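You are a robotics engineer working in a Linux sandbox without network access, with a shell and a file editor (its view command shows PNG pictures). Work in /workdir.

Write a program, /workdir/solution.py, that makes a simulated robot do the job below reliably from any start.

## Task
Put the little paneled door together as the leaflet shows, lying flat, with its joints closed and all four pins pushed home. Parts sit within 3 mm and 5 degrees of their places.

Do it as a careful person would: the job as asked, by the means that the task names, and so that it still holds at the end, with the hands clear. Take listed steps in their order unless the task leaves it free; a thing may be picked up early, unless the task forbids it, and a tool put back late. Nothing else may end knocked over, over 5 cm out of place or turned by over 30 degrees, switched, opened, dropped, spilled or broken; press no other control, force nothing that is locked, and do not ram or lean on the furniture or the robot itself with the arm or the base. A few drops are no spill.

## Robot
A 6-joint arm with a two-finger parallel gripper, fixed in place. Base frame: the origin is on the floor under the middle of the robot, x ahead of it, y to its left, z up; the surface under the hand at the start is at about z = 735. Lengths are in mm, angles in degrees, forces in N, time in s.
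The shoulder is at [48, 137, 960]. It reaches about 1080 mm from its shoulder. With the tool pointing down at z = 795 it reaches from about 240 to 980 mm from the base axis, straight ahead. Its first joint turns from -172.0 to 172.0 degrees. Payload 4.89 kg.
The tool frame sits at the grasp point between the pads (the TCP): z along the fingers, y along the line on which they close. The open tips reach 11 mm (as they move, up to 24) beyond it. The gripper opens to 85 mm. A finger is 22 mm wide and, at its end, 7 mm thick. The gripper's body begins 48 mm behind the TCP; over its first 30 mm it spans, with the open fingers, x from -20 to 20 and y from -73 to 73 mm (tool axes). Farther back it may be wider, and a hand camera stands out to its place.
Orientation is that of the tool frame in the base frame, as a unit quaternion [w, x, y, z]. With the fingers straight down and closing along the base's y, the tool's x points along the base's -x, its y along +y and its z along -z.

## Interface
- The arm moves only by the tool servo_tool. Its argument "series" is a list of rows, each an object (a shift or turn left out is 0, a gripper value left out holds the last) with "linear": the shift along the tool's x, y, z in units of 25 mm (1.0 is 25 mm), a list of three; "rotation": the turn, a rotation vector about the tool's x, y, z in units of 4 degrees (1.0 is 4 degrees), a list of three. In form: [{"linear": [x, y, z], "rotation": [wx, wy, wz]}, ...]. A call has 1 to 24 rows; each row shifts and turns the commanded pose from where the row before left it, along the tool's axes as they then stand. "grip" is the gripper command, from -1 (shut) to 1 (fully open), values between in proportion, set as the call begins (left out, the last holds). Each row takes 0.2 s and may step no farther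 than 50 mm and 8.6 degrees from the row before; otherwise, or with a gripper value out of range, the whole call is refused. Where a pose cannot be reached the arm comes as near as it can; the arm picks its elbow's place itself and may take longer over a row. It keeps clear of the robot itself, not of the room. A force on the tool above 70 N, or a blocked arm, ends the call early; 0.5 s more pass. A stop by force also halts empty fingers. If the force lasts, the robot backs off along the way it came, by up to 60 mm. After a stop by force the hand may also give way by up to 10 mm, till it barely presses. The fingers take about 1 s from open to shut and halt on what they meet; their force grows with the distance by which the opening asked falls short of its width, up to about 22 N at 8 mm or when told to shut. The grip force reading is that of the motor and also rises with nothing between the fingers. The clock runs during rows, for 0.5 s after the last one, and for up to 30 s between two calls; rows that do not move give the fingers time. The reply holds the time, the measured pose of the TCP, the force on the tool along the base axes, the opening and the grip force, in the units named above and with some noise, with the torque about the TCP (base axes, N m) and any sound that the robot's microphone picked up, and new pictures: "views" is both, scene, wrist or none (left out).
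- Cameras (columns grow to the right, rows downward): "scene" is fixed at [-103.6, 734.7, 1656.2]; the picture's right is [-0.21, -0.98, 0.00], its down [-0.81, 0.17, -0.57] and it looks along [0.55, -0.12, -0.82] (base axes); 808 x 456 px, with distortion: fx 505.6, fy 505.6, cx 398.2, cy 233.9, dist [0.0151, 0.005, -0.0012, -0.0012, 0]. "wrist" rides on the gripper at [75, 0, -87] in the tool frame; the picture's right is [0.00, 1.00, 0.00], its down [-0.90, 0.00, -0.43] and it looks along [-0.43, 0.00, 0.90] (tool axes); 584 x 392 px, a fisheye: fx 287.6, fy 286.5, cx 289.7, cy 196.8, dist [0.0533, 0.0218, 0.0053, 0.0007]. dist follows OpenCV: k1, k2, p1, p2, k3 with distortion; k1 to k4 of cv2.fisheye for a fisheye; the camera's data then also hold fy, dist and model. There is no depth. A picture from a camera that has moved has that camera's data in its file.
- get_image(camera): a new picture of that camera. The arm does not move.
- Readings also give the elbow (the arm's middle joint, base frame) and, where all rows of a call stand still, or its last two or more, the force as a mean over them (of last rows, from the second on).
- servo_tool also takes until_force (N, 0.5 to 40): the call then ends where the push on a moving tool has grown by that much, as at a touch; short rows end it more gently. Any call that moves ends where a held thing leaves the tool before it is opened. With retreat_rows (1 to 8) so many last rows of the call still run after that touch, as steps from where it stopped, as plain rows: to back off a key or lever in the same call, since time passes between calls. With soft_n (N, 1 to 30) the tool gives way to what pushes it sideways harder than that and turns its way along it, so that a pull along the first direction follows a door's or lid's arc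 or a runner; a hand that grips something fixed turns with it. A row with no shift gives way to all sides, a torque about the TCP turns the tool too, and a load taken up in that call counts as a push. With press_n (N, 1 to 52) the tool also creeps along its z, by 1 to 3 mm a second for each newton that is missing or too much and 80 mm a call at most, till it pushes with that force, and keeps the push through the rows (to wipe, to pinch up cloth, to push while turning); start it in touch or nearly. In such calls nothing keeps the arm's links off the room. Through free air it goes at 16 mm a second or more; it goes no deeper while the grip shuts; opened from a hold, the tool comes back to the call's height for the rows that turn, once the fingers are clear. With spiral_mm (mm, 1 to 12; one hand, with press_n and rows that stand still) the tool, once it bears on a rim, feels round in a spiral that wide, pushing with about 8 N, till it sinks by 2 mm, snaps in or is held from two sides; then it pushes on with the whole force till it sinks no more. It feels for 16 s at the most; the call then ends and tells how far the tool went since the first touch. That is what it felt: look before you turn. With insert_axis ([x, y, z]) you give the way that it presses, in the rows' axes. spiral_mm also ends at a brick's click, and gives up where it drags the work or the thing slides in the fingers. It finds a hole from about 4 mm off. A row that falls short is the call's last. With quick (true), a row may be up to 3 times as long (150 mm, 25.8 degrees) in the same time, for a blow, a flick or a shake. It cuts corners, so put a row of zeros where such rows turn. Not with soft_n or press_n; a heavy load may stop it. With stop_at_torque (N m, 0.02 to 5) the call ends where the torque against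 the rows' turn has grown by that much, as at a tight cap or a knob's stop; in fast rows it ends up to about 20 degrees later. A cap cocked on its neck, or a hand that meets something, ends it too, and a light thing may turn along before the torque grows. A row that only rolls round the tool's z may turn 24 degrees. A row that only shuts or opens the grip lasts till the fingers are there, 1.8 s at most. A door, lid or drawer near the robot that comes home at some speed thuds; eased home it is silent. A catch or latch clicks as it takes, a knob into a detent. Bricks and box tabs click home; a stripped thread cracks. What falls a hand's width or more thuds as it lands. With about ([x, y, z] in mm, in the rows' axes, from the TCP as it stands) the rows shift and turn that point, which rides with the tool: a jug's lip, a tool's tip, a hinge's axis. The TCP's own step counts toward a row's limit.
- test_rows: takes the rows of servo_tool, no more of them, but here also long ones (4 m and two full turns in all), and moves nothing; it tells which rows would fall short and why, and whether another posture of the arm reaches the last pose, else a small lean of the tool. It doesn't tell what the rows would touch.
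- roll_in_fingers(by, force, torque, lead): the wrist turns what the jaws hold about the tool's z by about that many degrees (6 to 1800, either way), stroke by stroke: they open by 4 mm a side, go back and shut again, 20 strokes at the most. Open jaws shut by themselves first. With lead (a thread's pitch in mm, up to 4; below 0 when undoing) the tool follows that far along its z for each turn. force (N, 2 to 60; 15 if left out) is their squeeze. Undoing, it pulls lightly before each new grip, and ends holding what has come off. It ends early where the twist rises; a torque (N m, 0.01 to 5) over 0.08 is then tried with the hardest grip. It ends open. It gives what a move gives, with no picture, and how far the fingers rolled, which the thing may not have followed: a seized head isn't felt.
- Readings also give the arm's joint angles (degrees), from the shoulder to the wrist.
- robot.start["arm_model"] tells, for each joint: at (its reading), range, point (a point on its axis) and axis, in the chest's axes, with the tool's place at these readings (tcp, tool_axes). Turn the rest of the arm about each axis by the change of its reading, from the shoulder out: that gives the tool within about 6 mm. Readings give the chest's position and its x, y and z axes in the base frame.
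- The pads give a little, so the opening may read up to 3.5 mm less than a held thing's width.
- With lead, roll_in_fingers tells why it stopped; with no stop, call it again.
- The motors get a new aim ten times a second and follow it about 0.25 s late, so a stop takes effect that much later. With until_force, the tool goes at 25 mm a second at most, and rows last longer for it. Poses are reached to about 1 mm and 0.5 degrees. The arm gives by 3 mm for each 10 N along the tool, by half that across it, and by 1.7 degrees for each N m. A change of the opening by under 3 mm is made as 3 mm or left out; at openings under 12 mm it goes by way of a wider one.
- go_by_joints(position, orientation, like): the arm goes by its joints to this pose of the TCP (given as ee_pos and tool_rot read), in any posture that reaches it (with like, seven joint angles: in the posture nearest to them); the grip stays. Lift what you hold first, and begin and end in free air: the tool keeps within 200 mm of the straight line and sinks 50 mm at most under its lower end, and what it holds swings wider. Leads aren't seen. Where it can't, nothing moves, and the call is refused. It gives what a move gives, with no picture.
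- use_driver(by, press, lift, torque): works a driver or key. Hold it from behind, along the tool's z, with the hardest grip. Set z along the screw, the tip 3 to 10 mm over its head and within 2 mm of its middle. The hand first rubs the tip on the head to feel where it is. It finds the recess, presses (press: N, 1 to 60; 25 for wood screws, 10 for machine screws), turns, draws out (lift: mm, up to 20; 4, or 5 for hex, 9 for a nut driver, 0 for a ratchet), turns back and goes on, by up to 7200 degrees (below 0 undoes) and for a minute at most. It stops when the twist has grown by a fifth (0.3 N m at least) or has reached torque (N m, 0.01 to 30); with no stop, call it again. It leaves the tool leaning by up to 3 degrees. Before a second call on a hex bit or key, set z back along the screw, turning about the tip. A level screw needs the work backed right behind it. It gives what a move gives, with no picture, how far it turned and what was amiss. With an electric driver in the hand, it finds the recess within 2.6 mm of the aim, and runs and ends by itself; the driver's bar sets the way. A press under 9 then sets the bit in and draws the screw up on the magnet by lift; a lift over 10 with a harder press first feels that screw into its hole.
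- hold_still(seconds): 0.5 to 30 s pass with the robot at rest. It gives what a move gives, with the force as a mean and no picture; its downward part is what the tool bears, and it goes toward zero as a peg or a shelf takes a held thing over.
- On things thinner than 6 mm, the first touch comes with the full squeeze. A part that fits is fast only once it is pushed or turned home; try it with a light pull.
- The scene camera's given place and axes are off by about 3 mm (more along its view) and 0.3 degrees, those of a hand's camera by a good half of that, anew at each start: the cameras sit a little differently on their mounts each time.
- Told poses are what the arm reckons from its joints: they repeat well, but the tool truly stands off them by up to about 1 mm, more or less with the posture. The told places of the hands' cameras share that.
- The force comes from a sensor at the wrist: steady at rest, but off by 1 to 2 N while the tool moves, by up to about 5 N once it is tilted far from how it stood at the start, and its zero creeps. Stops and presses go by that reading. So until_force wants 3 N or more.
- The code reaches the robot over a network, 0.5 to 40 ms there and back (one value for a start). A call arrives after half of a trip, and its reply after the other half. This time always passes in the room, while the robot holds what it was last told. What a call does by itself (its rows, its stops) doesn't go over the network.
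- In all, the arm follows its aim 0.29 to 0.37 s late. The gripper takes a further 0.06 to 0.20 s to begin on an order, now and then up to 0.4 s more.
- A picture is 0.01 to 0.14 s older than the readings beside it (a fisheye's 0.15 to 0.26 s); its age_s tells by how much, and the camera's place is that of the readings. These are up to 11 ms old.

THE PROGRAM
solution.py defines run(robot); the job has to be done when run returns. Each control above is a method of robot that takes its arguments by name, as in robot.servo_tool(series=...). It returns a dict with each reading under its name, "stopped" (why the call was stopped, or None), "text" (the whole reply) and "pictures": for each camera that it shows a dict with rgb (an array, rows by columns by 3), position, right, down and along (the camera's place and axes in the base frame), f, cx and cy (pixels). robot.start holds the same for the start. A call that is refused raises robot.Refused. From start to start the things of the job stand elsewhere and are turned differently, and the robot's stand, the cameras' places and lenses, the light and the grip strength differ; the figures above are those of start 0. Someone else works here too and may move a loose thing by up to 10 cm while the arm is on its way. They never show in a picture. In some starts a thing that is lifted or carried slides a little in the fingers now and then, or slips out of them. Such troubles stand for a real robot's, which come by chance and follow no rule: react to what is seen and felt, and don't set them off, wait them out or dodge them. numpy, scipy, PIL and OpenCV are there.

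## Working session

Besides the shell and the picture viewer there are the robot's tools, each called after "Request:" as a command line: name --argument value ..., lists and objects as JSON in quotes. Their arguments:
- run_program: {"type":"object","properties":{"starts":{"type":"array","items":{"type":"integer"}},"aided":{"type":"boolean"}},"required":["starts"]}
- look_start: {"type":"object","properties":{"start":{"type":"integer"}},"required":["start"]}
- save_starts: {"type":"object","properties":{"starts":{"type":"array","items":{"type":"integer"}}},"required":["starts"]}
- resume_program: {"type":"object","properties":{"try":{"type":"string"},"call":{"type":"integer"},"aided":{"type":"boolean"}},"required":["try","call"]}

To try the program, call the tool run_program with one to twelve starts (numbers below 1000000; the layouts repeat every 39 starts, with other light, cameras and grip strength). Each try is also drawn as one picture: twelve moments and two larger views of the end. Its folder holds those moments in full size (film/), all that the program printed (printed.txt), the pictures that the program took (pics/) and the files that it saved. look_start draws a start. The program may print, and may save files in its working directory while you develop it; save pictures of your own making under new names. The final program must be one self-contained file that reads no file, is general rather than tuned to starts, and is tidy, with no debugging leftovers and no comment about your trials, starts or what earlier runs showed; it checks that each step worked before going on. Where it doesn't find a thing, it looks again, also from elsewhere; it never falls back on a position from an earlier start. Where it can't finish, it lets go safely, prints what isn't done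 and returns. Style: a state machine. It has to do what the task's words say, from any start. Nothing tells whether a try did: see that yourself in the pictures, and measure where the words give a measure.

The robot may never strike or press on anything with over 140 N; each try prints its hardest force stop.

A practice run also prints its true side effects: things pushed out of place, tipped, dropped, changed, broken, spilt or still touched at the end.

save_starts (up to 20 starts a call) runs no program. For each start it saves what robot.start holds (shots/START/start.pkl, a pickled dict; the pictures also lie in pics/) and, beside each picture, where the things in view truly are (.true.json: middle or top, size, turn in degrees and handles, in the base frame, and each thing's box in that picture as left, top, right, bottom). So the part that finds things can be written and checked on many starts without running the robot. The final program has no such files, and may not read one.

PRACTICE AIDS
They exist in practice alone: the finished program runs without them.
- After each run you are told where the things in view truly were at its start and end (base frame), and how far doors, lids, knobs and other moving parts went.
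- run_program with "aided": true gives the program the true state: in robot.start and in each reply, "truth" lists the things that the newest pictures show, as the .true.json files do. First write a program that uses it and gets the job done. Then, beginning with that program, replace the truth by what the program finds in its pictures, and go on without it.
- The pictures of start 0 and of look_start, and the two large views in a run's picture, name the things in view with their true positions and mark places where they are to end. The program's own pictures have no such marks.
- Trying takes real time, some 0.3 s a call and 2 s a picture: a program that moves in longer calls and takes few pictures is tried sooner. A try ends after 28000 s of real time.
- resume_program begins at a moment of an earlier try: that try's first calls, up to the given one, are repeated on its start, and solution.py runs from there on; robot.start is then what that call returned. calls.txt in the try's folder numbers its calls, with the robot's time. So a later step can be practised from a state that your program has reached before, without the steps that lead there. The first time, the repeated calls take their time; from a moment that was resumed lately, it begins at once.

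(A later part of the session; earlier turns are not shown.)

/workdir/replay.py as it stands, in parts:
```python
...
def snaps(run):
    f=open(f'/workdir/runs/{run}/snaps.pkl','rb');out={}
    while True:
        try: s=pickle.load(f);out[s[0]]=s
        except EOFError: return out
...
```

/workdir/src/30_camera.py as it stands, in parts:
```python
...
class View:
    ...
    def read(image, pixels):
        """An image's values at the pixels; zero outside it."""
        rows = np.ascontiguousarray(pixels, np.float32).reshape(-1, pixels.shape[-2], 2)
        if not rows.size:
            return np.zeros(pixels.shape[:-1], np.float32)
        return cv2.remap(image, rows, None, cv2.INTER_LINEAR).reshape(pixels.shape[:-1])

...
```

```bash
cd /workdir && export OMP_NUM_THREADS=1 OPENBLAS_NUM_THREADS=1; awk '$1>=108 && $1<=200' runs/015_start6/trace.txt | grep -v "move ok" | cut -c1-170 | head -64; python3 - <<'E'
exec(open('replay.py').read())
print(list(snaps('015_start6'))[20:60])
E
```

```text
110  202s   look pin(-236.5,-247.7,z10.2,t0) L1.00 err[-0.8,0.6,z0.2]
110  202s CARRY end rail(-205.2,-74.1,-70.4d) L- err[-0.1,1.8,-0.1d] turn110 lean0 op60 cost1 -> (-90,-104)
112  207s   look end rail(-205.6,-74.5,-70.5d) L1.00 err[-0.5,1.5,-0.1d]
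115  213s     grip 40.0 25N
118  217s   load L0.95>0.91 step [ 0.2 -0.3 -0.6] [ 0.2 -0.1 -0.2] true [(0.0, 0, array([1.9, 1.3]))]
119  220s     move STOP stopped in row 8: the force on the tool  miss [0.1 0.5 2.2] F [-1. -1.  0.] op40.0
123  225s   look end rail(-89.8,-104.6,-89.8d) L1.00 err[-1.3,1.3,-0.5d]
123  225s SLIDE end rail(-89.8,-104.6,-89.8d) L1.00 err[-1.3,1.3,-0.5d] turn90 lean0 op60 cost1 -> (-90,-65)
125  228s   look end rail(-89.8,-104.3,-89.9d) L1.00 err[-1.3,1.5,-0.5d]
128  234s     grip 40.0 24N
130  237s     move STOP stopped in row 8: the force on the tool  miss [ 0.2 -3.7  0.2] F [ 0. -1. -0.] op40.0
134  242s   look end rail(-90.0,-64.2,-89.8d) L1.00 err[-1.2,1.8,-0.5d] SET
134  242s PLUG pin(-192.6,-247.2,z10.0,t0) L- err[-1.1,1.6,z0.0] turn37 lean0 op34 cost4 -> (90,-4)
136  248s   look pin(-192.4,-247.6,z9.9,t0) L1.00 err[-1.0,1.2,z-0.1]
139  254s     grip 13.9 24N
142  260s   load L0.62>1.00 step [-0.   0.1  2.7] [ 0.  -2.7 -0. ] true [(0.0, 0, array([-0.3, -0.5]))]
144  263s     move STOP stopped in row 7: the force on the tool  miss [-0.2 -0.3 11.7] F [ 0. -1.  0.] op13.9
149  268s     move STOP stopped in row 3: the force on the tool  miss [-0.3  0.  15.2] F [-0. -1.  1.] op13.6
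154  272s     move STOP stopped in row 4: the force on the tool  miss [-0.2 -0.6 13.9] F [0. 0. 1.] op13.6
157  275s     move STOP stopped in row 4: the force on the tool  miss [-0.3 -0.  14.1] F [-1. -0.  0.] op13.6
160  278s     move STOP stopped in row 4: the force on the tool  miss [-0.1 -0.4 14.1] F [ 0. -1.  1.] op13.6
164  282s     move STOP stopped in row 3: the force on the tool  miss [ 0.3  0.4 18.5] F [-1. -0.  1.] op13.6
169  287s     move STOP stopped in row 4: the force on the tool  miss [-0.3 -0.1 13.3] F [-0. -0.  1.] op13.6
174  292s     move STOP stopped in row 2: the force on the tool  miss [ 0.2  0.2 16.3] F [-0. -1.  1.] op13.6
174  292s SETBACK <run_path>.Setback: the pin does not go into its hole @ ['<lambda>', 'fit_pins', 'bring', 'plug']
177  298s     move STOP stopped in row 7: the force on the tool  miss [ 0.4  0.4 15.5] F [-0. -1.  0.] op13.6
193  328s EXAMINE pin(-147.3,-280.3,z1.9,t77) L0.91 err[4.3,-14.0,z7.9]
200  353s SURVEY mount [ 1.25  0.11 -0.35  0.09  0.15 -0.05] pads 1.1
200  353s       hinge stile(1.0,-0.2,-0.3d) L1.00 err[-0.9,1.1,0.1d] SET 
200  353s       batten(0.0,32.7,0.0d) L1.00 
200  353s       knob stile(56.8,-242.8,171.9d) L1.00 err[-0.4,1.3,0.3d] 
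200  353s       pin holder(-214.7,-225.6,-0.1d) L1.00 err[-0.8,1.6,0.2d] 
200  353s       end rail(90.1,-65.4,89.1d) L0.74 err[-0.8,3.9,0.5d] SET g1.0
200  353s       end rail(-89.4,-65.3,-90.3d) L1.00 err[-0.5,0.7,0.1d] SET g3.6
200  353s       middle rail(0.3,-66.5,-90.6d) L1.00 err[-0.9,1.9,-0.3d] SET 
200  353s       panel(-269.4,91.1,46.7d) L1.00 err[-0.2,1.5,0.1d] 
200  353s       panel(204.6,-60.2,-0.3d) L0.93 err[0.0,0.9,0.1d] 
200  353s       pin(-360.2,-50.5,z0.0,t0) L0.99 err[-0.6,1.4,z0.0] 
200  353s       pin(-323.4,-206.6,z0.0,t0) L0.99 err[-0.6,1.9,z0.0] 
200  353s       pin(-236.7,-247.6,z8.9,t0) L1.00 err[-0.5,1.4,z-1.1] 
200  353s       pin(-376.0,-178.4,z0.0,t0) L0.79 err[-53.2,30.2,z0.0] 
200  353s PLUG pin(-236.7,-247.6,z8.9,t0) L1.00 err[-0.5,1.4,z-1.1] turn37 lean0 op34 cost6 -> (91,-6)
[80, 86, 94, 96, 102, 110, 112, 118, 123, 125, 134, 136, 142, 181, 183, 185, 187, 189, 191, 193, 195, 197, 200, 202, 204, 206, 208, 210, 212, 214, 216, 218, 220, 223, 225, 227, 229, 231, 233, 235]
```

```bash
cd /workdir; wc -l src/*.py; cat build.sh; cat src/00* src/10* src/20*
```

```text
  163 src/10_geometry.py
  185 src/20_arm.py
  159 src/30_camera.py
  293 src/40_things.py
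   50 src/45_door.py
  326 src/50_bench.py
  252 src/60_planner.py
  228 src/70_hands.py
  253 src/80_job.py
 1909 total
#!/bin/bash
# ./build.sh -> final solution.py ; ./build.sh dev -> with recorder and trace
cd /workdir; cat src/*.py > solution.py; [ "$1" = dev ] && cat devtail.py >> solution.py; python3 -m py_compile solution.py
"""Puts the paneled door together in the order of its leaflet.

Lengths are in mm, angles in degrees, forces in N.  The door's frame sits under the middle of
the hinge stile: x along the stile, y towards the batten behind it, z up from the bench.
"""
import enum
import functools
import itertools

import cv2
import numpy as np
from scipy.spatial import ConvexHull
from scipy.spatial.transform import Rotation


class Setback(Exception):
    """A step did not go as meant; the state machine looks again and tries anew."""


# ----------------------------------------------------------------------------------------------
# Geometry
# ----------------------------------------------------------------------------------------------

UP = np.array([0.0, 0.0, 1.0])


def rotation(vector):
    return Rotation.from_rotvec(vector, degrees=True).as_matrix()


def rotation_vector(matrix):
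    return Rotation.from_matrix(matrix).as_rotvec(degrees=True)


def about_z(angle):
    c, s = np.cos(np.radians(angle)), np.sin(np.radians(angle))
    return np.array([[c, -s, 0.0], [s, c, 0.0], [0.0, 0.0, 1.0]])


def heading(vector):
    return np.degrees(np.arctan2(vector[1], vector[0]))


def wrap(angle, period=360.0):
    return (angle + period / 2) % period - period / 2


def norm(vectors):
    return np.linalg.norm(vectors, axis=-1)


def unit(vectors):
    return vectors / (norm(vectors)[..., None] + 1e-12)


class Pose:
    """A rigid frame.  Called with points of its own, it gives them in its parent's frame."""

    def __init__(self, p, axes=None):
        self.p = np.array(p, float)
        self.axes = np.eye(3) if axes is None else axes

    def __call__(self, points):
        return np.asarray(points, float) @ self.axes.T + self.p

    def __mul__(self, other):
        return Pose(self(other.p), self.axes @ other.axes)

    def local(self, points):
        return (np.asarray(points, float) - self.p) @ self.axes

    def inverse(self):
        return Pose(-self.p @ self.axes, self.axes.T)

    def nudged(self, step):
        """Shifted by step[:3] and turned by step[3:], both along its own axes."""
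        return self * Pose(step[:3], rotation(step[3:]))

    @property
    def yaw(self):
        return heading(self.axes[:, 0])

    @property
    def tilt(self):
        return np.degrees(np.arccos(np.clip(self.axes[2, 2], -1.0, 1.0)))


def flat(x, y, z=0.0, yaw=0.0):
    return Pose([x, y, z], about_z(yaw))


class Hand(Pose):
    """A pose of the tool with its closing line level.

    With no lean the fingers point down and the camera looks out towards yaw; a positive lean
    swings the fingertips out that way too.
    """

    def __init__(self, p, yaw, lean=0.0):
        c, s = np.cos(np.radians(lean)), np.sin(np.radians(lean))
        super().__init__(p, about_z(yaw) @ np.array([[-c, 0.0, s], [0.0, 1.0, 0.0], [-s, 0.0, -c]]))
        self.turn, self.lean = yaw, lean

    def shifted(self, by):
        return Hand(self.p + by, self.turn, self.lean)

    def backed(self, distance):
        return self.shifted(-distance * self.axes[:, 2])

    def placing(self, point, target):
        """The same attitude, with a point of the tool's frame at the target."""
        return self.shifted(target - self(point))

    def at_height(self, z):
        return Hand([self.p[0], self.p[1], z], self.turn, self.lean)

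    def carried(self, source, target):
        """Where the hand is once the thing it holds has gone from one level pose to another."""
        turn = target.yaw - source.yaw
        return Hand(target.p + about_z(turn) @ (self.p - source.p), self.turn + turn, self.lean)


def box(x, y, z):
    """The corners of a box; each argument is a range, or a half width about zero."""
    spans = [s if isinstance(s, tuple) else (-s, s) for s in (x, y, z)]
    return np.array(list(itertools.product(*spans)), float)


def ring(x, y, z, radius, count=20):
    angles = np.linspace(0, 2 * np.pi, count, endpoint=False)
    return np.stack([x + radius * np.cos(angles), y + radius * np.sin(angles), np.full(count, z)], 1)


def turned(*profile):
    """Points round a turned body on the z axis, from (height, radius) pairs."""
    return np.vstack([ring(0, 0, z, radius) for z, radius in profile])


def lattice(x, y, z, pitch):
    """Points that fill a box, given as for box()."""
    spans = [s if isinstance(s, tuple) else (-s, s) for s in (x, y, z)]
    ticks = [np.linspace(a, b, int(np.ceil(abs(b - a) / pitch)) + 1) for a, b in spans]
    return np.stack(np.meshgrid(*ticks, indexing="ij"), -1).reshape(-1, 3)


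class Solid:
    """A convex body, as its corner points and as the planes that bound it."""

    def __init__(self, *points):
        self.points = np.vstack(points)
        planes = np.unique(ConvexHull(self.points).equations.round(5), axis=0)
        self.normals, self.offsets = planes[:, :3], planes[:, 3]

    def distance(self, points):
        """How far the points are outside it, at least; below zero inside."""
        return (points @ self.normals.T + self.offsets).max(-1)

    def entry(self, eye, points):
        """Where the lines from eye through the points enter it (1 is at the point), or infinity."""
        rate = (points - eye) @ self.normals.T
        at = -(self.normals @ eye + self.offsets) / np.where(abs(rate) < 1e-9, 1e-9, rate)
        first = np.where(rate < 0, at, -np.inf).max(-1)
        return np.where(first < np.where(rate >= 0, at, np.inf).min(-1), first, np.inf)


# ----------------------------------------------------------------------------------------------
# The arm
# ----------------------------------------------------------------------------------------------

FULL_OPENING = 85.0
CAMERA_PLACE = np.array([75.0, 0.0, -87.0])


def tip_reach(opening):
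    """How far the fingertips stand out beyond the TCP."""
    return np.interp(opening, [0, 14, 25, 40, 55, 70, 85], [24.0, 24.1, 23.9, 22.3, 19.8, 16.0, 10.5])


def grip_command(opening):
    return float(np.clip(2 * opening / FULL_OPENING - 1, -1, 1))


def line(start, goal, pace):
    """Evenly spaced hands from start to goal, at most pace (mm) and 7 degrees apart."""
    turn, lean = goal.turn - start.turn, goal.lean - start.lean
    count = int(np.ceil(max(norm(goal.p - start.p) / pace, np.hypot(turn, lean) / 7.0, 1.0)))
    return [Hand(start.p + f * (goal.p - start.p), start.turn + f * turn, start.lean + f * lean)
            for f in np.arange(1, count + 1) / count]


class Kinematics:
    """Tells which poses the arm reaches with its elbow up."""

    STRETCH = 0.988
    ROLL_LIMIT = 166.0

    def __init__(self, start):
        model = start["arm_model"]
        points, axes = np.array(model["point"], float), np.array(model["axis"], float)
        side = axes[1]

        def link(a, b):
            return norm(np.cross(points[b] - points[a], side))

        self.base = points[0] + start["chest position"]
        self.length = link(1, 3) + link(3, 4)
        self.offset = (points[5] - points[0]) @ side
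        self.wrist = abs((points[6] - points[5]) @ axes[5])
        self.tool = abs((np.array(model["tcp"]) - points[5]) @ axes[6])

    def bearing(self, p):
        """The heading of the arm's plane when it reaches for p."""
        d = np.asarray(p)[:2] - self.base[:2]
        return heading(d) - np.degrees(np.arcsin(min(1.0, self.offset / norm(d))))

    def wrist_points(self, hand):
        """The wrist's two joints and the forearm's end, from the tool inwards."""
        along = hand.axes[:, 2]
        outer = hand.p - self.tool * along
        side = about_z(self.bearing(outer))[:, 1]
        inner = outer - self.wrist * unit(np.cross(along, side))
        return np.array([outer, inner, inner - self.offset * side])

    def solve(self, hand):
        """How far the arm is stretched (1 is straight) and the roll of its last joint."""
        outer, inner, forearm = self.wrist_points(hand)
        x, y, _ = (outer - inner) @ hand.axes
        return norm(forearm - self.base) / self.length, np.degrees(np.arctan2(y, -x))

    def reaches(self, hand):
        stretch, roll = self.solve(hand)
        return 0.2 < stretch < self.STRETCH and abs(roll) < self.ROLL_LIMIT

    def unwound(self, hand):
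        """The same pose, with the yaw counted the way that the last joint can turn to it."""
        bearing = self.bearing(hand.p - self.tool * hand.axes[:, 2])
        middle = bearing - self.solve(hand)[1]
        return Hand(hand.p, middle + wrap(hand.turn - middle), hand.lean)


class Arm:
    """Moves the tool.  Rows count from the commanded pose, which is tracked by a Kalman filter."""

    MAX_ROWS = 24
    REST = {"linear": [0.0, 0.0, 0.0]}
    SCATTER = np.diag([0.4, 0.4, 0.4, 0.15, 0.15, 0.15]) ** 2

    def __init__(self, robot):
        self.robot = robot
        self.kinematics = Kinematics(robot.start)
        self.pads = Pose([0, 0, 0])
        self.read(robot.start)
        self.command = self.pose
        self.doubt = 4 * self.SCATTER
        self.aim = self.hand

    def read(self, reply):
        w, x, y, z = reply["tool_rot"]
        self.reply = reply
        self.pose = Pose(reply["ee_pos"], Rotation.from_quat([x, y, z, w]).as_matrix()) * self.pads
        self.opening = reply["opening"]
        self.force = np.array(reply["wrist_force"], float)

    def centre_on_pads(self, offset):
        """From now on poses are those of the true middle between the pads, offset along the tool's y."""
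        self.pads = Pose([0, offset, 0])
        self.command = self.command * self.pads
        self.aim = self.aim.shifted(offset * self.aim.axes[:, 1])
        self.read(self.reply)

    @property
    def hand(self):
        """The measured pose as a Hand."""
        axes = self.pose.axes
        yaw = heading(axes[:, 1]) - 90
        lean = np.degrees(np.arctan2(axes[:, 2] @ about_z(yaw)[:, 0], -axes[2, 2]))
        return self.kinematics.unwound(Hand(self.pose.p, yaw, lean))

    def move(self, *goals, pace=35.0, guard=None, opening=None):
        """Goes through the goals in straight lines.  Returns False if it was stopped on the way."""
        path, last = [], self.aim
        for goal in goals:
            goal = self.kinematics.unwound(goal)
            path += line(last, goal, pace) + [goal] * (len(goals) > 1)
            last = goal
        options = {} if guard is None else {"until_force": guard}
        if opening is not None:
            options["grip"] = grip_command(opening)
        return all(self.send(path[i:i + self.MAX_ROWS], options)
                   for i in range(0, len(path), self.MAX_ROWS))

    def send(self, path, options):
        rows, last = [], self.command
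        for pose in path:
            step = self.pads * last.inverse() * pose * self.pads.inverse()
            rows.append({"linear": (step.p / 25).tolist(),
                         "rotation": (rotation_vector(step.axes) / 4).tolist()})
            last = pose
        start = self.command
        self.read(self.robot.servo_tool(series=rows, **options))
        stopped = bool(self.reply["stopped"])
        self.aim = path[-1]
        if stopped:
            self.aim = self.stopping_place(path)
        self.track(start, stopped)
        return not stopped

    def stopping_place(self, path):
        """The commanded pose after a stop: on the path, as far along as the tool got."""
        nearest = min(path, key=lambda pose: norm(pose.p - self.pose.p)
                      + norm(rotation_vector(pose.axes.T @ self.pose.axes)))
        way = unit(path[-1].p - self.command.p)
        aim = nearest.shifted(way * ((self.pose.p - nearest.p) @ way))
        strayed = norm(aim.p - self.pose.p) > 2 or norm(rotation_vector(aim.axes.T @ self.pose.axes)) > 1
        return self.hand if strayed else aim

    def track(self, start, stopped):
        carry = np.eye(6)
        carry[:3, 3:] = np.radians(np.cross(self.aim.p - start.p, np.eye(3)))
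        self.doubt = carry @ self.doubt @ carry.T + self.SCATTER * (1.0 if stopped else 0.01)
        miss = np.r_[self.pose.p - self.aim.p, rotation_vector(self.pose.axes @ self.aim.axes.T)]
        if norm(miss[:3]) > 3:
            self.doubt = self.doubt + 100 * self.SCATTER
        gain = self.doubt @ np.linalg.inv(self.doubt + self.SCATTER)
        drift = gain @ miss
        self.doubt = (np.eye(6) - gain) @ self.doubt
        self.command = Pose(self.aim.p + drift[:3], rotation(drift[3:]) @ self.aim.axes)

    def settle(self, goal):
        """Goes to a pose in free air and trims what the joints' stiction leaves."""
        self.move(goal)
        for _ in range(2):
            miss = goal.p - self.pose.p
            if norm(miss[:2]) < 0.45:
                break
            self.move(self.aim.shifted(0.7 * miss))

    def grip(self, opening):
        """Works the fingers with the arm at rest."""
        self.read(self.robot.servo_tool(series=[self.REST], grip=grip_command(opening)))

    def holds(self, width):
        return width - 4.5 < self.opening < width + 2.5 and self.reply["gripper_force"] > 8

    def picture(self):
        """A wrist picture taken at rest."""
        self.read(self.robot.servo_tool(series=[self.REST], views="wrist"))
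        return self.reply["pictures"]["wrist"]cat: 'src/00*': No such file or directory
```

```bash
cd /workdir; cat src/30* src/40*
```

```text
# ----------------------------------------------------------------------------------------------
# Pictures
# ----------------------------------------------------------------------------------------------

MAT_COLOUR = np.array([150.0, 170.0, 140.0], np.float32)


def ramp(values, low, high):
    return np.clip((values - low) / (high - low), 0.0, 1.0)


def gripper_solids(opening):
    """Convex pieces that cover what the wrist camera sees of the gripper."""
    half, tip = opening / 2, tip_reach(opening)
    finger = [box(11, (half, half + 7.5), (tip - 38, tip)),
              box(9, (half + 3, half + 13.5), (tip - 45, tip - 3)),
              box(14, (half, half + 28), (tip - 58, tip - 40)),
              np.vstack([box(18, (half - 2, half + 31), (tip - 60, tip - 50)), box(20, (8, 52), (-80, -70))])]
    return [box(30, 47, (-90, -60))] + finger + [piece * [1, -1, 1] for piece in finger]


def mat_colour(rgb):
    """The colour of the green mat in a picture, which sets its white balance and exposure."""
    colours = cv2.resize(rgb, None, fx=0.2, fy=0.2, interpolation=cv2.INTER_AREA).reshape(-1, 3)
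    colours = colours[colours.min(1) > 40]
    green = colours[:, 1] / np.sqrt(colours[:, 0] * colours[:, 2]) - 0.6 * abs(np.log(colours[:, 0] / colours[:, 2]))
    tint = unit(np.median(colours[green >= np.percentile(green, 94)], 0))
    return np.percentile(colours[norm(unit(colours) - tint) < 0.04], 65, axis=0)


class View:
    """A picture with its camera, split into layers that tell the materials apart."""

    def __init__(self, picture, tool=None, opening=None, mount=None):
        axes = np.array([picture[name] for name in ("right", "down", "along")], float).T
        self.told = Pose(picture["position"], Rotation.from_matrix(axes).as_matrix())
        self.focal = np.array([picture["f"], picture["fy"]], float)
        self.centre = np.array([picture["cx"], picture["cy"]], float)
        self.distortion = np.array(picture["dist"], float)
        self.fisheye = picture["model"] == "fisheye"
        self.tool, self.opening = tool, opening
        rgb = np.asarray(picture["rgb"], np.float32)
        self.layers = self.split(rgb * (MAT_COLOUR / mat_colour(rgb)).astype(np.float32))
        self.correct(mount)

    def correct(self, mount):
        """Applies the camera's place on its mount, if that is known; slack is the error left, in mm."""
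        self.frame, self.slack = (self.told, 3.0) if mount is None else (self.told.nudged(mount), 0.6)
        self.clear = np.pad(np.ones(np.subtract(self.layers["warm"].shape, 6), np.float32), 3)
        if self.tool is not None:
            for solid in gripper_solids(self.opening):
                self.paint(self.clear, self.tool(solid), 0.0, rim=7 if mount is None else 3)

    @staticmethod
    def split(rgb):
        """The first five layers are for edges; the others run from 0 to 1."""
        red, green, blue = cv2.split(cv2.GaussianBlur(rgb, (0, 0), 0.7))
        warm = red - green + 0.3 * (red - blue)
        light = 0.6 * red + 0.4 * green
        dim = red - 1.8 * green
        saturation = (red - blue) / (red + 1)
        hue = (green - blue) / (np.maximum(red - blue, 0) + 8)
        return {
            "warm": warm, "light": light, "dim": dim, "black": -light, "blue": blue,
            "dark": ramp(light, 175, 115),
            "wood": ramp(warm, -5, 30) * ramp(light, 110, 170),
            "pale": ramp(light, 150, 205) * ramp(saturation, 0.38, 0.26),
            "white": ramp(light, 165, 230) * ramp(saturation, 0.30, 0.17),
            "walnut": ramp(dim, -125, -90) * ramp(red - green, 2, 14) * ramp(hue, 0.62, 0.45),
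            "brass": ramp(blue / (green + 1), 0.58, 0.42) * ramp(green, 80, 110),
            "mat": ramp((green - np.maximum(red, blue)) / (green + 1), 0.02, 0.07),
            "foreign": np.maximum(ramp(warm, 25, 45), ramp(light, 60, 40)),
        }

    def looks_down_on(self, point):
        """Whether the camera is near and steep enough to show the details of a level face there."""
        sight = self.frame.p - point
        return sight @ sight < 620 * sight[2]

    def project(self, points):
        x, y, z = np.moveaxis(self.frame.local(points), -1, 0)
        k = self.distortion
        if self.fisheye:
            radius = np.hypot(x, y) + 1e-9
            angle = np.minimum(np.arctan2(radius, z), 1.6)
            scale = angle * np.polyval([k[3], k[2], k[1], k[0], 1.0], angle ** 2) / radius
            a, b = x * scale, y * scale
        else:
            a, b = x / np.maximum(z, 1.0), y / np.maximum(z, 1.0)
            r2 = np.minimum(a * a + b * b, 2.0)
            scale = np.polyval([k[4], k[1], k[0], 1.0], r2)
            a, b = (a * scale + 2 * k[2] * a * b + k[3] * (r2 + 2 * a * a),
                    b * scale + 2 * k[3] * a * b + k[2] * (r2 + 2 * b * b))
        return np.stack([a, b], -1) * self.focal + self.centre

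    def outline(self, solid, pitch):
        """Points along the silhouette of a convex solid, each with the direction of its edge.

        They run so that the solid lies to the right of the direction in the picture.
        """
        local = self.frame.local(solid)
        plane = local[:, :2] / np.maximum(local[:, 2:], 5.0)
        corners = solid[cv2.convexHull(plane.astype(np.float32), returnPoints=False)[:, 0]]
        edges = np.roll(corners, -1, 0) - corners
        counts = np.maximum(np.rint(norm(edges) / pitch).astype(int), 1)
        edge = np.repeat(np.arange(len(edges)), counts)
        along = (np.arange(len(edge)) - (np.cumsum(counts) - counts)[edge] + 0.5) / counts[edge]
        return corners[edge] + along[:, None] * edges[edge], unit(edges)[edge]

    def paint(self, canvas, solid, value, rim=0):
        """Fills a convex solid's silhouette, grown by rim pixels."""
        if self.frame.local(solid)[:, 2].max() < 5:
            return
        points, _ = self.outline(solid, 2.0)
        polygon = [np.rint(16 * self.project(points)).astype(np.int32)]
        cv2.fillPoly(canvas, polygon, value, shift=4)
        if rim:
            cv2.polylines(canvas, polygon, True, value, thickness=2 * rim, shift=4)

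    @staticmethod
    def read(image, pixels):
        """An image's values at the pixels; zero outside it."""
        rows = np.ascontiguousarray(pixels, np.float32).reshape(-1, pixels.shape[-2], 2)
        if not rows.size:
            return np.zeros(pixels.shape[:-1], np.float32)
        return cv2.remap(image, rows, None, cv2.INTER_LINEAR).reshape(pixels.shape[:-1])

    def sample(self, layer, points):
        """A layer's values at points of the room, and which of them the gripper leaves in view."""
        pixels = self.project(points)
        return self.read(self.layers[layer], pixels), self.read(self.clear, pixels) > 0.99

    def edges(self, layer, points, ways, span):
        """Looks within span pixels across an outline for the steepest fall of a layer.

        Gives the outward normals in the picture, the offsets of the falls along them, their
        strengths, and which of the points are in view.
        """
        pixels = self.project(points)
        tangents = unit(self.project(points + 0.3 * ways) - pixels)
        normals = np.stack([tangents[:, 1], -tangents[:, 0]], 1)
        steps = np.arange(-span - 1.5, span + 1.6, 0.5)
        across = pixels[:, None] + steps[:, None] * normals[:, None]
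        profile = sum(self.read(self.layers[layer], across + shift * tangents[:, None]) for shift in (-1, 0, 1)) / 3
        fall = profile[:, :-4] - profile[:, 4:]
        peaks = (fall[:, 1:-1] >= fall[:, :-2]) & (fall[:, 1:-1] > fall[:, 2:])
        best = np.argmax(peaks * fall[:, 1:-1] * (1 - 0.4 * (steps[3:-3] / span) ** 2), 1)
        row = np.arange(len(best))
        before, peak, after = (fall[row, best + i] for i in range(3))
        offsets = steps[3:-3][best] + 0.25 * (after - before) / np.maximum(2 * peak - before - after, 1e-3)
        seen = self.read(self.clear, across[:, [1, len(steps) // 2, -2]]).min(1) > 0.99
        return normals, offsets, peak * peaks[row, best], seen

    def gradient(self, points, normals):
        """How many pixels the points move along the normals for each mm along the room's axes."""
        moved = self.project(points[:, None] + 0.1 * np.eye(3)) - self.project(points)[:, None]
        return np.einsum("nij,nj->ni", moved, normals) / 0.1


# ----------------------------------------------------------------------------------------------
# The things on the bench
# ----------------------------------------------------------------------------------------------

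THICKNESS = 22.0
HOLE_RADIUS = 4.0
PIN_SHANK, PIN_LENGTH = 20.0, 33.0
PIN_HEAD = (PIN_SHANK + PIN_LENGTH) / 2
LEVEL, STANDING, SOCKETED, UPRIGHT = [0, 1, 5], [0, 1], [2], [0, 1, 2]
LEANING, PINCHED, CARRIED = [0, 1, 2, 3, 4], [1, 2, 4], [0, 1, 2, 3, 4, 5]


class Thing:
    """A thing of some kind at a pose.

    freedom lists the steps of Pose.nudged that a fit may take.  slot is its place in the door,
    once it has been seen to sit there.  socket is the (thing, index) of the hole that a pin is in.
    """

    def __init__(self, kind, pose, freedom=LEVEL):
        self.kind, self.pose, self.freedom = kind, pose, freedom
        self.groove_evidence = 0.0
        self.slot = self.socket = None
        self.likeness = None

    def distance(self, points):
        local = self.pose.local(points)
        return np.min([solid.distance(local) for solid in self.kind.bodies], 0)

    def entry(self, eye, points):
        eye, points = self.pose.local(eye), self.pose.local(points)
        return np.min([solid.entry(eye, points) for solid in self.kind.bodies], 0)

    def mouth(self, index):
        return self.pose(self.kind.holes[index])

    @property
    def stance(self):
        """A level frame at its middle that turns with it."""
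        if self.kind is not PIN:
            return flat(*self.middle, self.pose.yaw)
        return flat(*self.middle, heading(self.pose.axes[:, 2]) if self.freedom is LEANING else 0.0)

    @property
    def bulk(self):
        return self.pose(self.kind.bulk)

    @property
    def middle(self):
        return self.pose([0, 0, PIN_HEAD if self.kind is PIN else THICKNESS / 2])


class Kind:
    """The shape and look of a sort of thing.

    Its frame lies on the bench under its middle, with x along its length.  edge names the layer
    in which its outline shows.  marks are (layer, points) pairs that must all be seen on it; the
    first is its main face.  rims are (layer, points, ways) that run round dark spots on its top.
    It is the same again when turned by symmetry.
    """

    def __init__(self, name, solids, edge, marks, holes=(), fittings=(), rims=(), symmetry=360):
        self.name, self.solids, self.edge, self.symmetry = name, solids, edge, symmetry
        self.bodies = list(solids) + list(fittings)
        self.holes = np.array(holes, float).reshape(-1, 3)
        self.marks, self.rims = list(marks), list(rims)
        for hole in self.holes:
            rim = ring(*hole, HOLE_RADIUS, 12)
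            self.rims.append(("light", rim, unit(np.cross(UP, rim - hole))))
        if len(holes):
            self.marks.append(("dark", np.vstack([ring(*hole, 1.5, 4) for hole in self.holes])))
        corners = np.vstack([solid.points for solid in self.bodies])
        self.size = corners.max(0)
        inner = lattice(*self.size[:2], (0, self.size[2]), self.size[0] / 12 + 3)
        self.bulk = np.vstack([corners, inner[Thing(self, flat(0, 0)).distance(inner) < 0.1]])


def face(x, y, z, pitch=10):
    return lattice(x, y, (z, z), pitch)


def both_ends(points):
    return np.vstack([points, points * [-1, 1, 1]])


def hinge_leaf(x):
    """The front and side edges of a brass hinge leaf."""
    edges = [((x - 14, x + 14), (3.8, 3.8), [1, 0, 0]), ((x + 16,) * 2, (6, 15), [0, 1, 0]), ((x - 16,) * 2, (6, 15), [0, -1, 0])]
    return [("blue", face(x, y, THICKNESS + 0.5, 3), np.array([way], float)) for x, y, way in edges]


def stile(name, mark, **features):
    """The groove of a stile is on its -y side."""
    return Kind(name, [Solid(box(110, 20, (0, THICKNESS)))], "warm",
                [("wood", both_ends(face((22, 78), (-15, -3), THICKNESS))), mark],
                holes=[(90, -5, THICKNESS), (-90, -5, THICKNESS)], **features)


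def rail(name, drilled):
    """The one groove of a drilled rail is on its +y side."""
    tenon = np.vstack([box((45, 71), 13, (7.5, 14.5)), box((74, 74), 10, (9.5, 12.5))])
    marks = [("wood", face(38, 14, THICKNESS)), ("wood", both_ends(face((68, 68), 7, 14.5, 4)))]
    if not drilled:
        marks.append(("wood", both_ends(ring(60, 0, 14.5, 1.5, 4))))
    return Kind(name, [Solid(box(45, 20, (0, THICKNESS))), Solid(tenon), Solid(-tenon * [1, 1, -1])], "warm",
                marks, holes=[(60, 0, 14.5), (-60, 0, 14.5)] * drilled, symmetry=360 if drilled else 180)


BATTEN = Kind("batten", [Solid(box(129, 12.7, (0, 14)))], "warm",
              [("wood", face(118, (3, 8), 14))], symmetry=180)
HINGE_STILE = stile("hinge stile", ("brass", both_ends(face((40, 60), (9, 15), 23, 5))),
                    rims=hinge_leaf(50) + hinge_leaf(-50))
KNOB_STILE = stile("knob stile", ("walnut", ring(0, 0, 43, 5, 8)),
                   fittings=[Solid(turned((THICKNESS, 11), (43, 11)))])
END_RAIL = rail("end rail", True)
MIDDLE_RAIL = rail("middle rail", False)
PANEL = Kind("panel", [Solid(box(49.8, 30, (8.8, 13.2))), Solid(box(43, 23, (0, THICKNESS)))], "light",
             [("pale", face(37, 17, THICKNESS))], symmetry=180)
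HOLDER = Kind("pin holder", [Solid(box(38, 38, (0, 30)))], "warm",
              [("wood", np.vstack([face(32, 5, 30), face(5, 32, 30)]))],
              holes=box(22, 22, (30, 30))[::2], symmetry=90)
PIN = Kind("pin", [Solid(turned((PIN_SHANK, 7), (PIN_LENGTH - 1.3, 7), (PIN_LENGTH, 5.7))),
                   Solid(turned((0, 2.3), (3, 3.7), (PIN_SHANK, 3.7)))],
           "dim", [("walnut", np.vstack([ring(0, 0, PIN_HEAD, 4.5, 8), turned((PIN_HEAD, 0))[:1]]))])
LEAFLET = Kind("leaflet", [Solid(box(210, (0, 193), (0, 0)), box(210, (95, 98), (265, 265)))], "light",
               [("white", lattice(200, (1.5, 1.5), (4.5, 4.5), 15))])
STOCK = {HINGE_STILE: 1, BATTEN: 1, KNOB_STILE: 1, HOLDER: 1, END_RAIL: 2, MIDDLE_RAIL: 1, PANEL: 2, PIN: 4}


def first_hit(view, points, things):
    """Where the lines of sight through the points first meet one of the things (1 is at the point)."""
    eye, hits = view.frame.p, np.full(len(points), np.inf)
    ways = unit(points - eye)
    for thing in things:
        if len(points) and norm(np.cross(thing.middle - eye, ways)).min() < norm(thing.kind.size):
            hits = np.minimum(hits, thing.entry(eye, points))
    return hits


def outline_fit(view, thing, others, span):
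    """Compares a thing's outline and rims with a picture.

    Gives, for the outline points in view: the points, their offsets in pixels to the edges found,
    whether an edge was found, and View.gradient there.
    """
    kind, eye, found = thing.kind, view.frame.p, []
    distance = norm(thing.middle - eye)
    if view.frame.local(thing.middle)[2] < 0.35 * distance:
        return None
    pixel = distance / view.focal[0]
    curves = [(kind.edge, *view.outline(thing.pose(solid.points), max(3.5 * pixel, 2.0)), False) for solid in kind.solids]
    curves += [(layer, thing.pose(points), ways @ thing.pose.axes.T, True) for layer, points, ways in kind.rims]
    for layer, points, ways, is_rim in curves:
        reach = min(span, 0.8 * HOLE_RADIUS / pixel) if is_rim else span
        normals, offsets, strengths, seen = view.edges(layer, points, ways, max(reach, 2.0))
        gradient = view.gradient(points, normals)
        for gap in (1.5,) if is_rim else (1.5, 4.0):
            beside = points + gap * gradient / (gradient ** 2).sum(1)[:, None]
            in_front = 1 - 4.0 / distance
            seen &= first_hit(view, beside, others) > (in_front if is_rim or kind is PIN else 1e9)
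            seen &= thing.entry(eye, beside) > (in_front if is_rim else 1e9)
        found.append((points[seen], offsets[seen], strengths[seen] > 12, gradient[seen]))
    return [np.concatenate(column) for column in zip(*found)]


def motion_terms(points, gradient, frame):
    """The change of the offsets for each unit of a step of the frame that carries the points."""
    turning = np.radians(np.cross(points - frame.p, gradient))
    return np.hstack([gradient @ frame.axes, turning @ frame.axes])


def trust(offsets, found, span):
    return found / (1 + (offsets / max(0.6, 0.3 * span)) ** 2) ** 2


def refine(thing, views, others, spans, doubt):
    """Moves a thing until its outline lies on the edges in the pictures.

    doubt is how far, in mm, its ends may be from where they are thought to be.
    """
    free = thing.freedom
    stiffness = (np.repeat([1.0, np.radians(thing.kind.size.max())], 3)[free] / doubt) ** 2
    moved = np.zeros(6)
    for span in spans:
        normal, pull = np.diag(stiffness), -stiffness * moved[free]
        for view in views:
            fit = outline_fit(view, thing, others, span)
            if fit:
                points, offsets, found, gradient = fit
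                terms = motion_terms(points, gradient, thing.pose)[:, free]
                weighted = terms.T * trust(offsets, found, span)
                normal, pull = normal + weighted @ terms, pull + weighted @ offsets
        step = np.zeros(6)
        step[free] = np.linalg.solve(normal, pull)
        thing.pose, moved = thing.pose.nudged(step), moved + step


def mark_scores(thing, views, others):
    """For each of a thing's marks: the mean of its layer there, and how much of it is in view."""
    scores = []
    for layer, points in thing.kind.marks:
        points, total, count = thing.pose(points), 0.0, 0
        for view in views:
            values, seen = view.sample(layer, points)
            seen &= first_hit(view, points, others) > 0.995
            if thing.kind is not PIN:
                seen &= thing.entry(view.frame.p, points) > 0.98
            total, count = total + values[seen].sum(), count + seen.sum()
        scores.append((total / max(count, 1), count / len(points)))
    return scores


def outline_score(thing, views, others):
    """The share of a thing's outline that lies on edges; a few stray points count for little."""
    close = [np.ones(10)]
    for view in views:
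        fit = outline_fit(view, thing, others, 2.5 + round(view.slack))
        if fit:
            _, offsets, found, gradient = fit
            close.append(found & (abs(offsets) < 0.9 + view.slack * norm(gradient)))
    return np.concatenate(close).mean()


def likeness(thing, views, others):
    """How well the pictures bear a thing out, from 0 to 1, or None if they show too little of it."""
    marks = mark_scores(thing, views, others)
    if marks[0][1] < 0.5:
        return None
    return min([outline_score(thing, views, others)] + [1.4 * value for value, share in marks if share > 0.3])


def calibrate(things, views, spans=(8, 6, 4, 2.5, 2.5)):
    """Fits the things and the wrist camera's place on its mount together; gives the mount's step.

    Each picture may also be off by a little of its own, as the arm is in each posture.
    """
    sizes = np.cumsum([0, 6] + [3] * len(views) + [len(thing.freedom) for thing in things])
    blocks = [np.arange(a, b) for a, b in zip(sizes, sizes[1:])]
    cameras = sizes[len(views) + 1]
    doubts = np.r_[2.0, 2.0, 2.0, 0.2, 0.2, 0.2, np.full(3 * len(views), 0.3), np.full(sizes[-1] - cameras, 5.0)]
    state = np.zeros(sizes[-1])
    for span in spans:
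        normal, pull = np.diag(doubts ** -2), -state / doubts ** 2
        for view, own in zip(views, blocks[1:]):
            view.frame = view.told.nudged(state[:6])
            view.frame.p += state[own]
            for thing, block in zip(things, blocks[1 + len(views):]):
                fit = outline_fit(view, thing, [other for other in things if other is not thing], span)
                if fit:
                    points, offsets, found, gradient = fit
                    terms = np.hstack([-motion_terms(points, gradient, view.frame), -gradient,
                                       motion_terms(points, gradient, thing.pose)[:, thing.freedom]])
                    weighted = terms.T * trust(offsets, found, span) * (1.0 if thing.kind.edge == "warm" else 0.1)
                    index = np.r_[blocks[0], own, block]
                    normal[np.ix_(index, index)] += weighted @ terms
                    pull[index] += weighted @ offsets
        change = np.linalg.solve(normal, pull)
        state[:cameras] += change[:cameras]
        for thing, block in zip(things, blocks[1 + len(views):]):
            step = np.zeros(6)
            step[thing.freedom] = change[block]
            thing.pose = thing.pose.nudged(step)
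    for view in views:
        view.correct(state[:6])
    return state[:6]


def groove_evidence(rail, views, others):
    """Above zero if an end rail shows the dark band of a groove on its +y side and none on the other."""
    evidence = 0.0
    for view, side in itertools.product(views, (1, -1)):
        lip, groove = (rail.pose(lattice(36, (20 * side,) * 2, (z, z), 3)) for z in (5.5, 12))
        (bright, seen), (dark, _) = view.sample("light", lip), view.sample("light", groove)
        seen &= (first_hit(view, lip, others) > 0.99) & (bright > 10)
        facing = rail.pose.local(view.frame.p) * [1, side, 1] - [0, 20, 0]
        if view.slack < 1 and facing[1] > 0 and seen.sum() > 8:
            pixels = norm(view.project(groove) - view.project(lip)).mean() * facing[1] / norm(facing[:2])
            darkening = 1 - dark[seen].mean() / bright[seen].mean()
            evidence += side * ramp(pixels, 1.5, 4.0) * np.clip(darkening / 0.08, -1, 1)
    return evidence


def pad_offset(view):
    """Where a picture shows the middle between the open pads, along the tool's y."""
    offsets = []
    for side in (1, -1):
        points = view.tool(lattice(8, (side * view.opening / 2,) * 2, (tip_reach(view.opening),) * 2, 2))
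        ways = np.tile(side * view.tool.axes[:, 0], (len(points), 1))
        normals, found, _, _ = view.edges("black", points, ways, 8)
        offsets.append(np.median(found / (view.gradient(points, normals) @ view.tool.axes[:, 1])))
    return np.mean(offsets)
```

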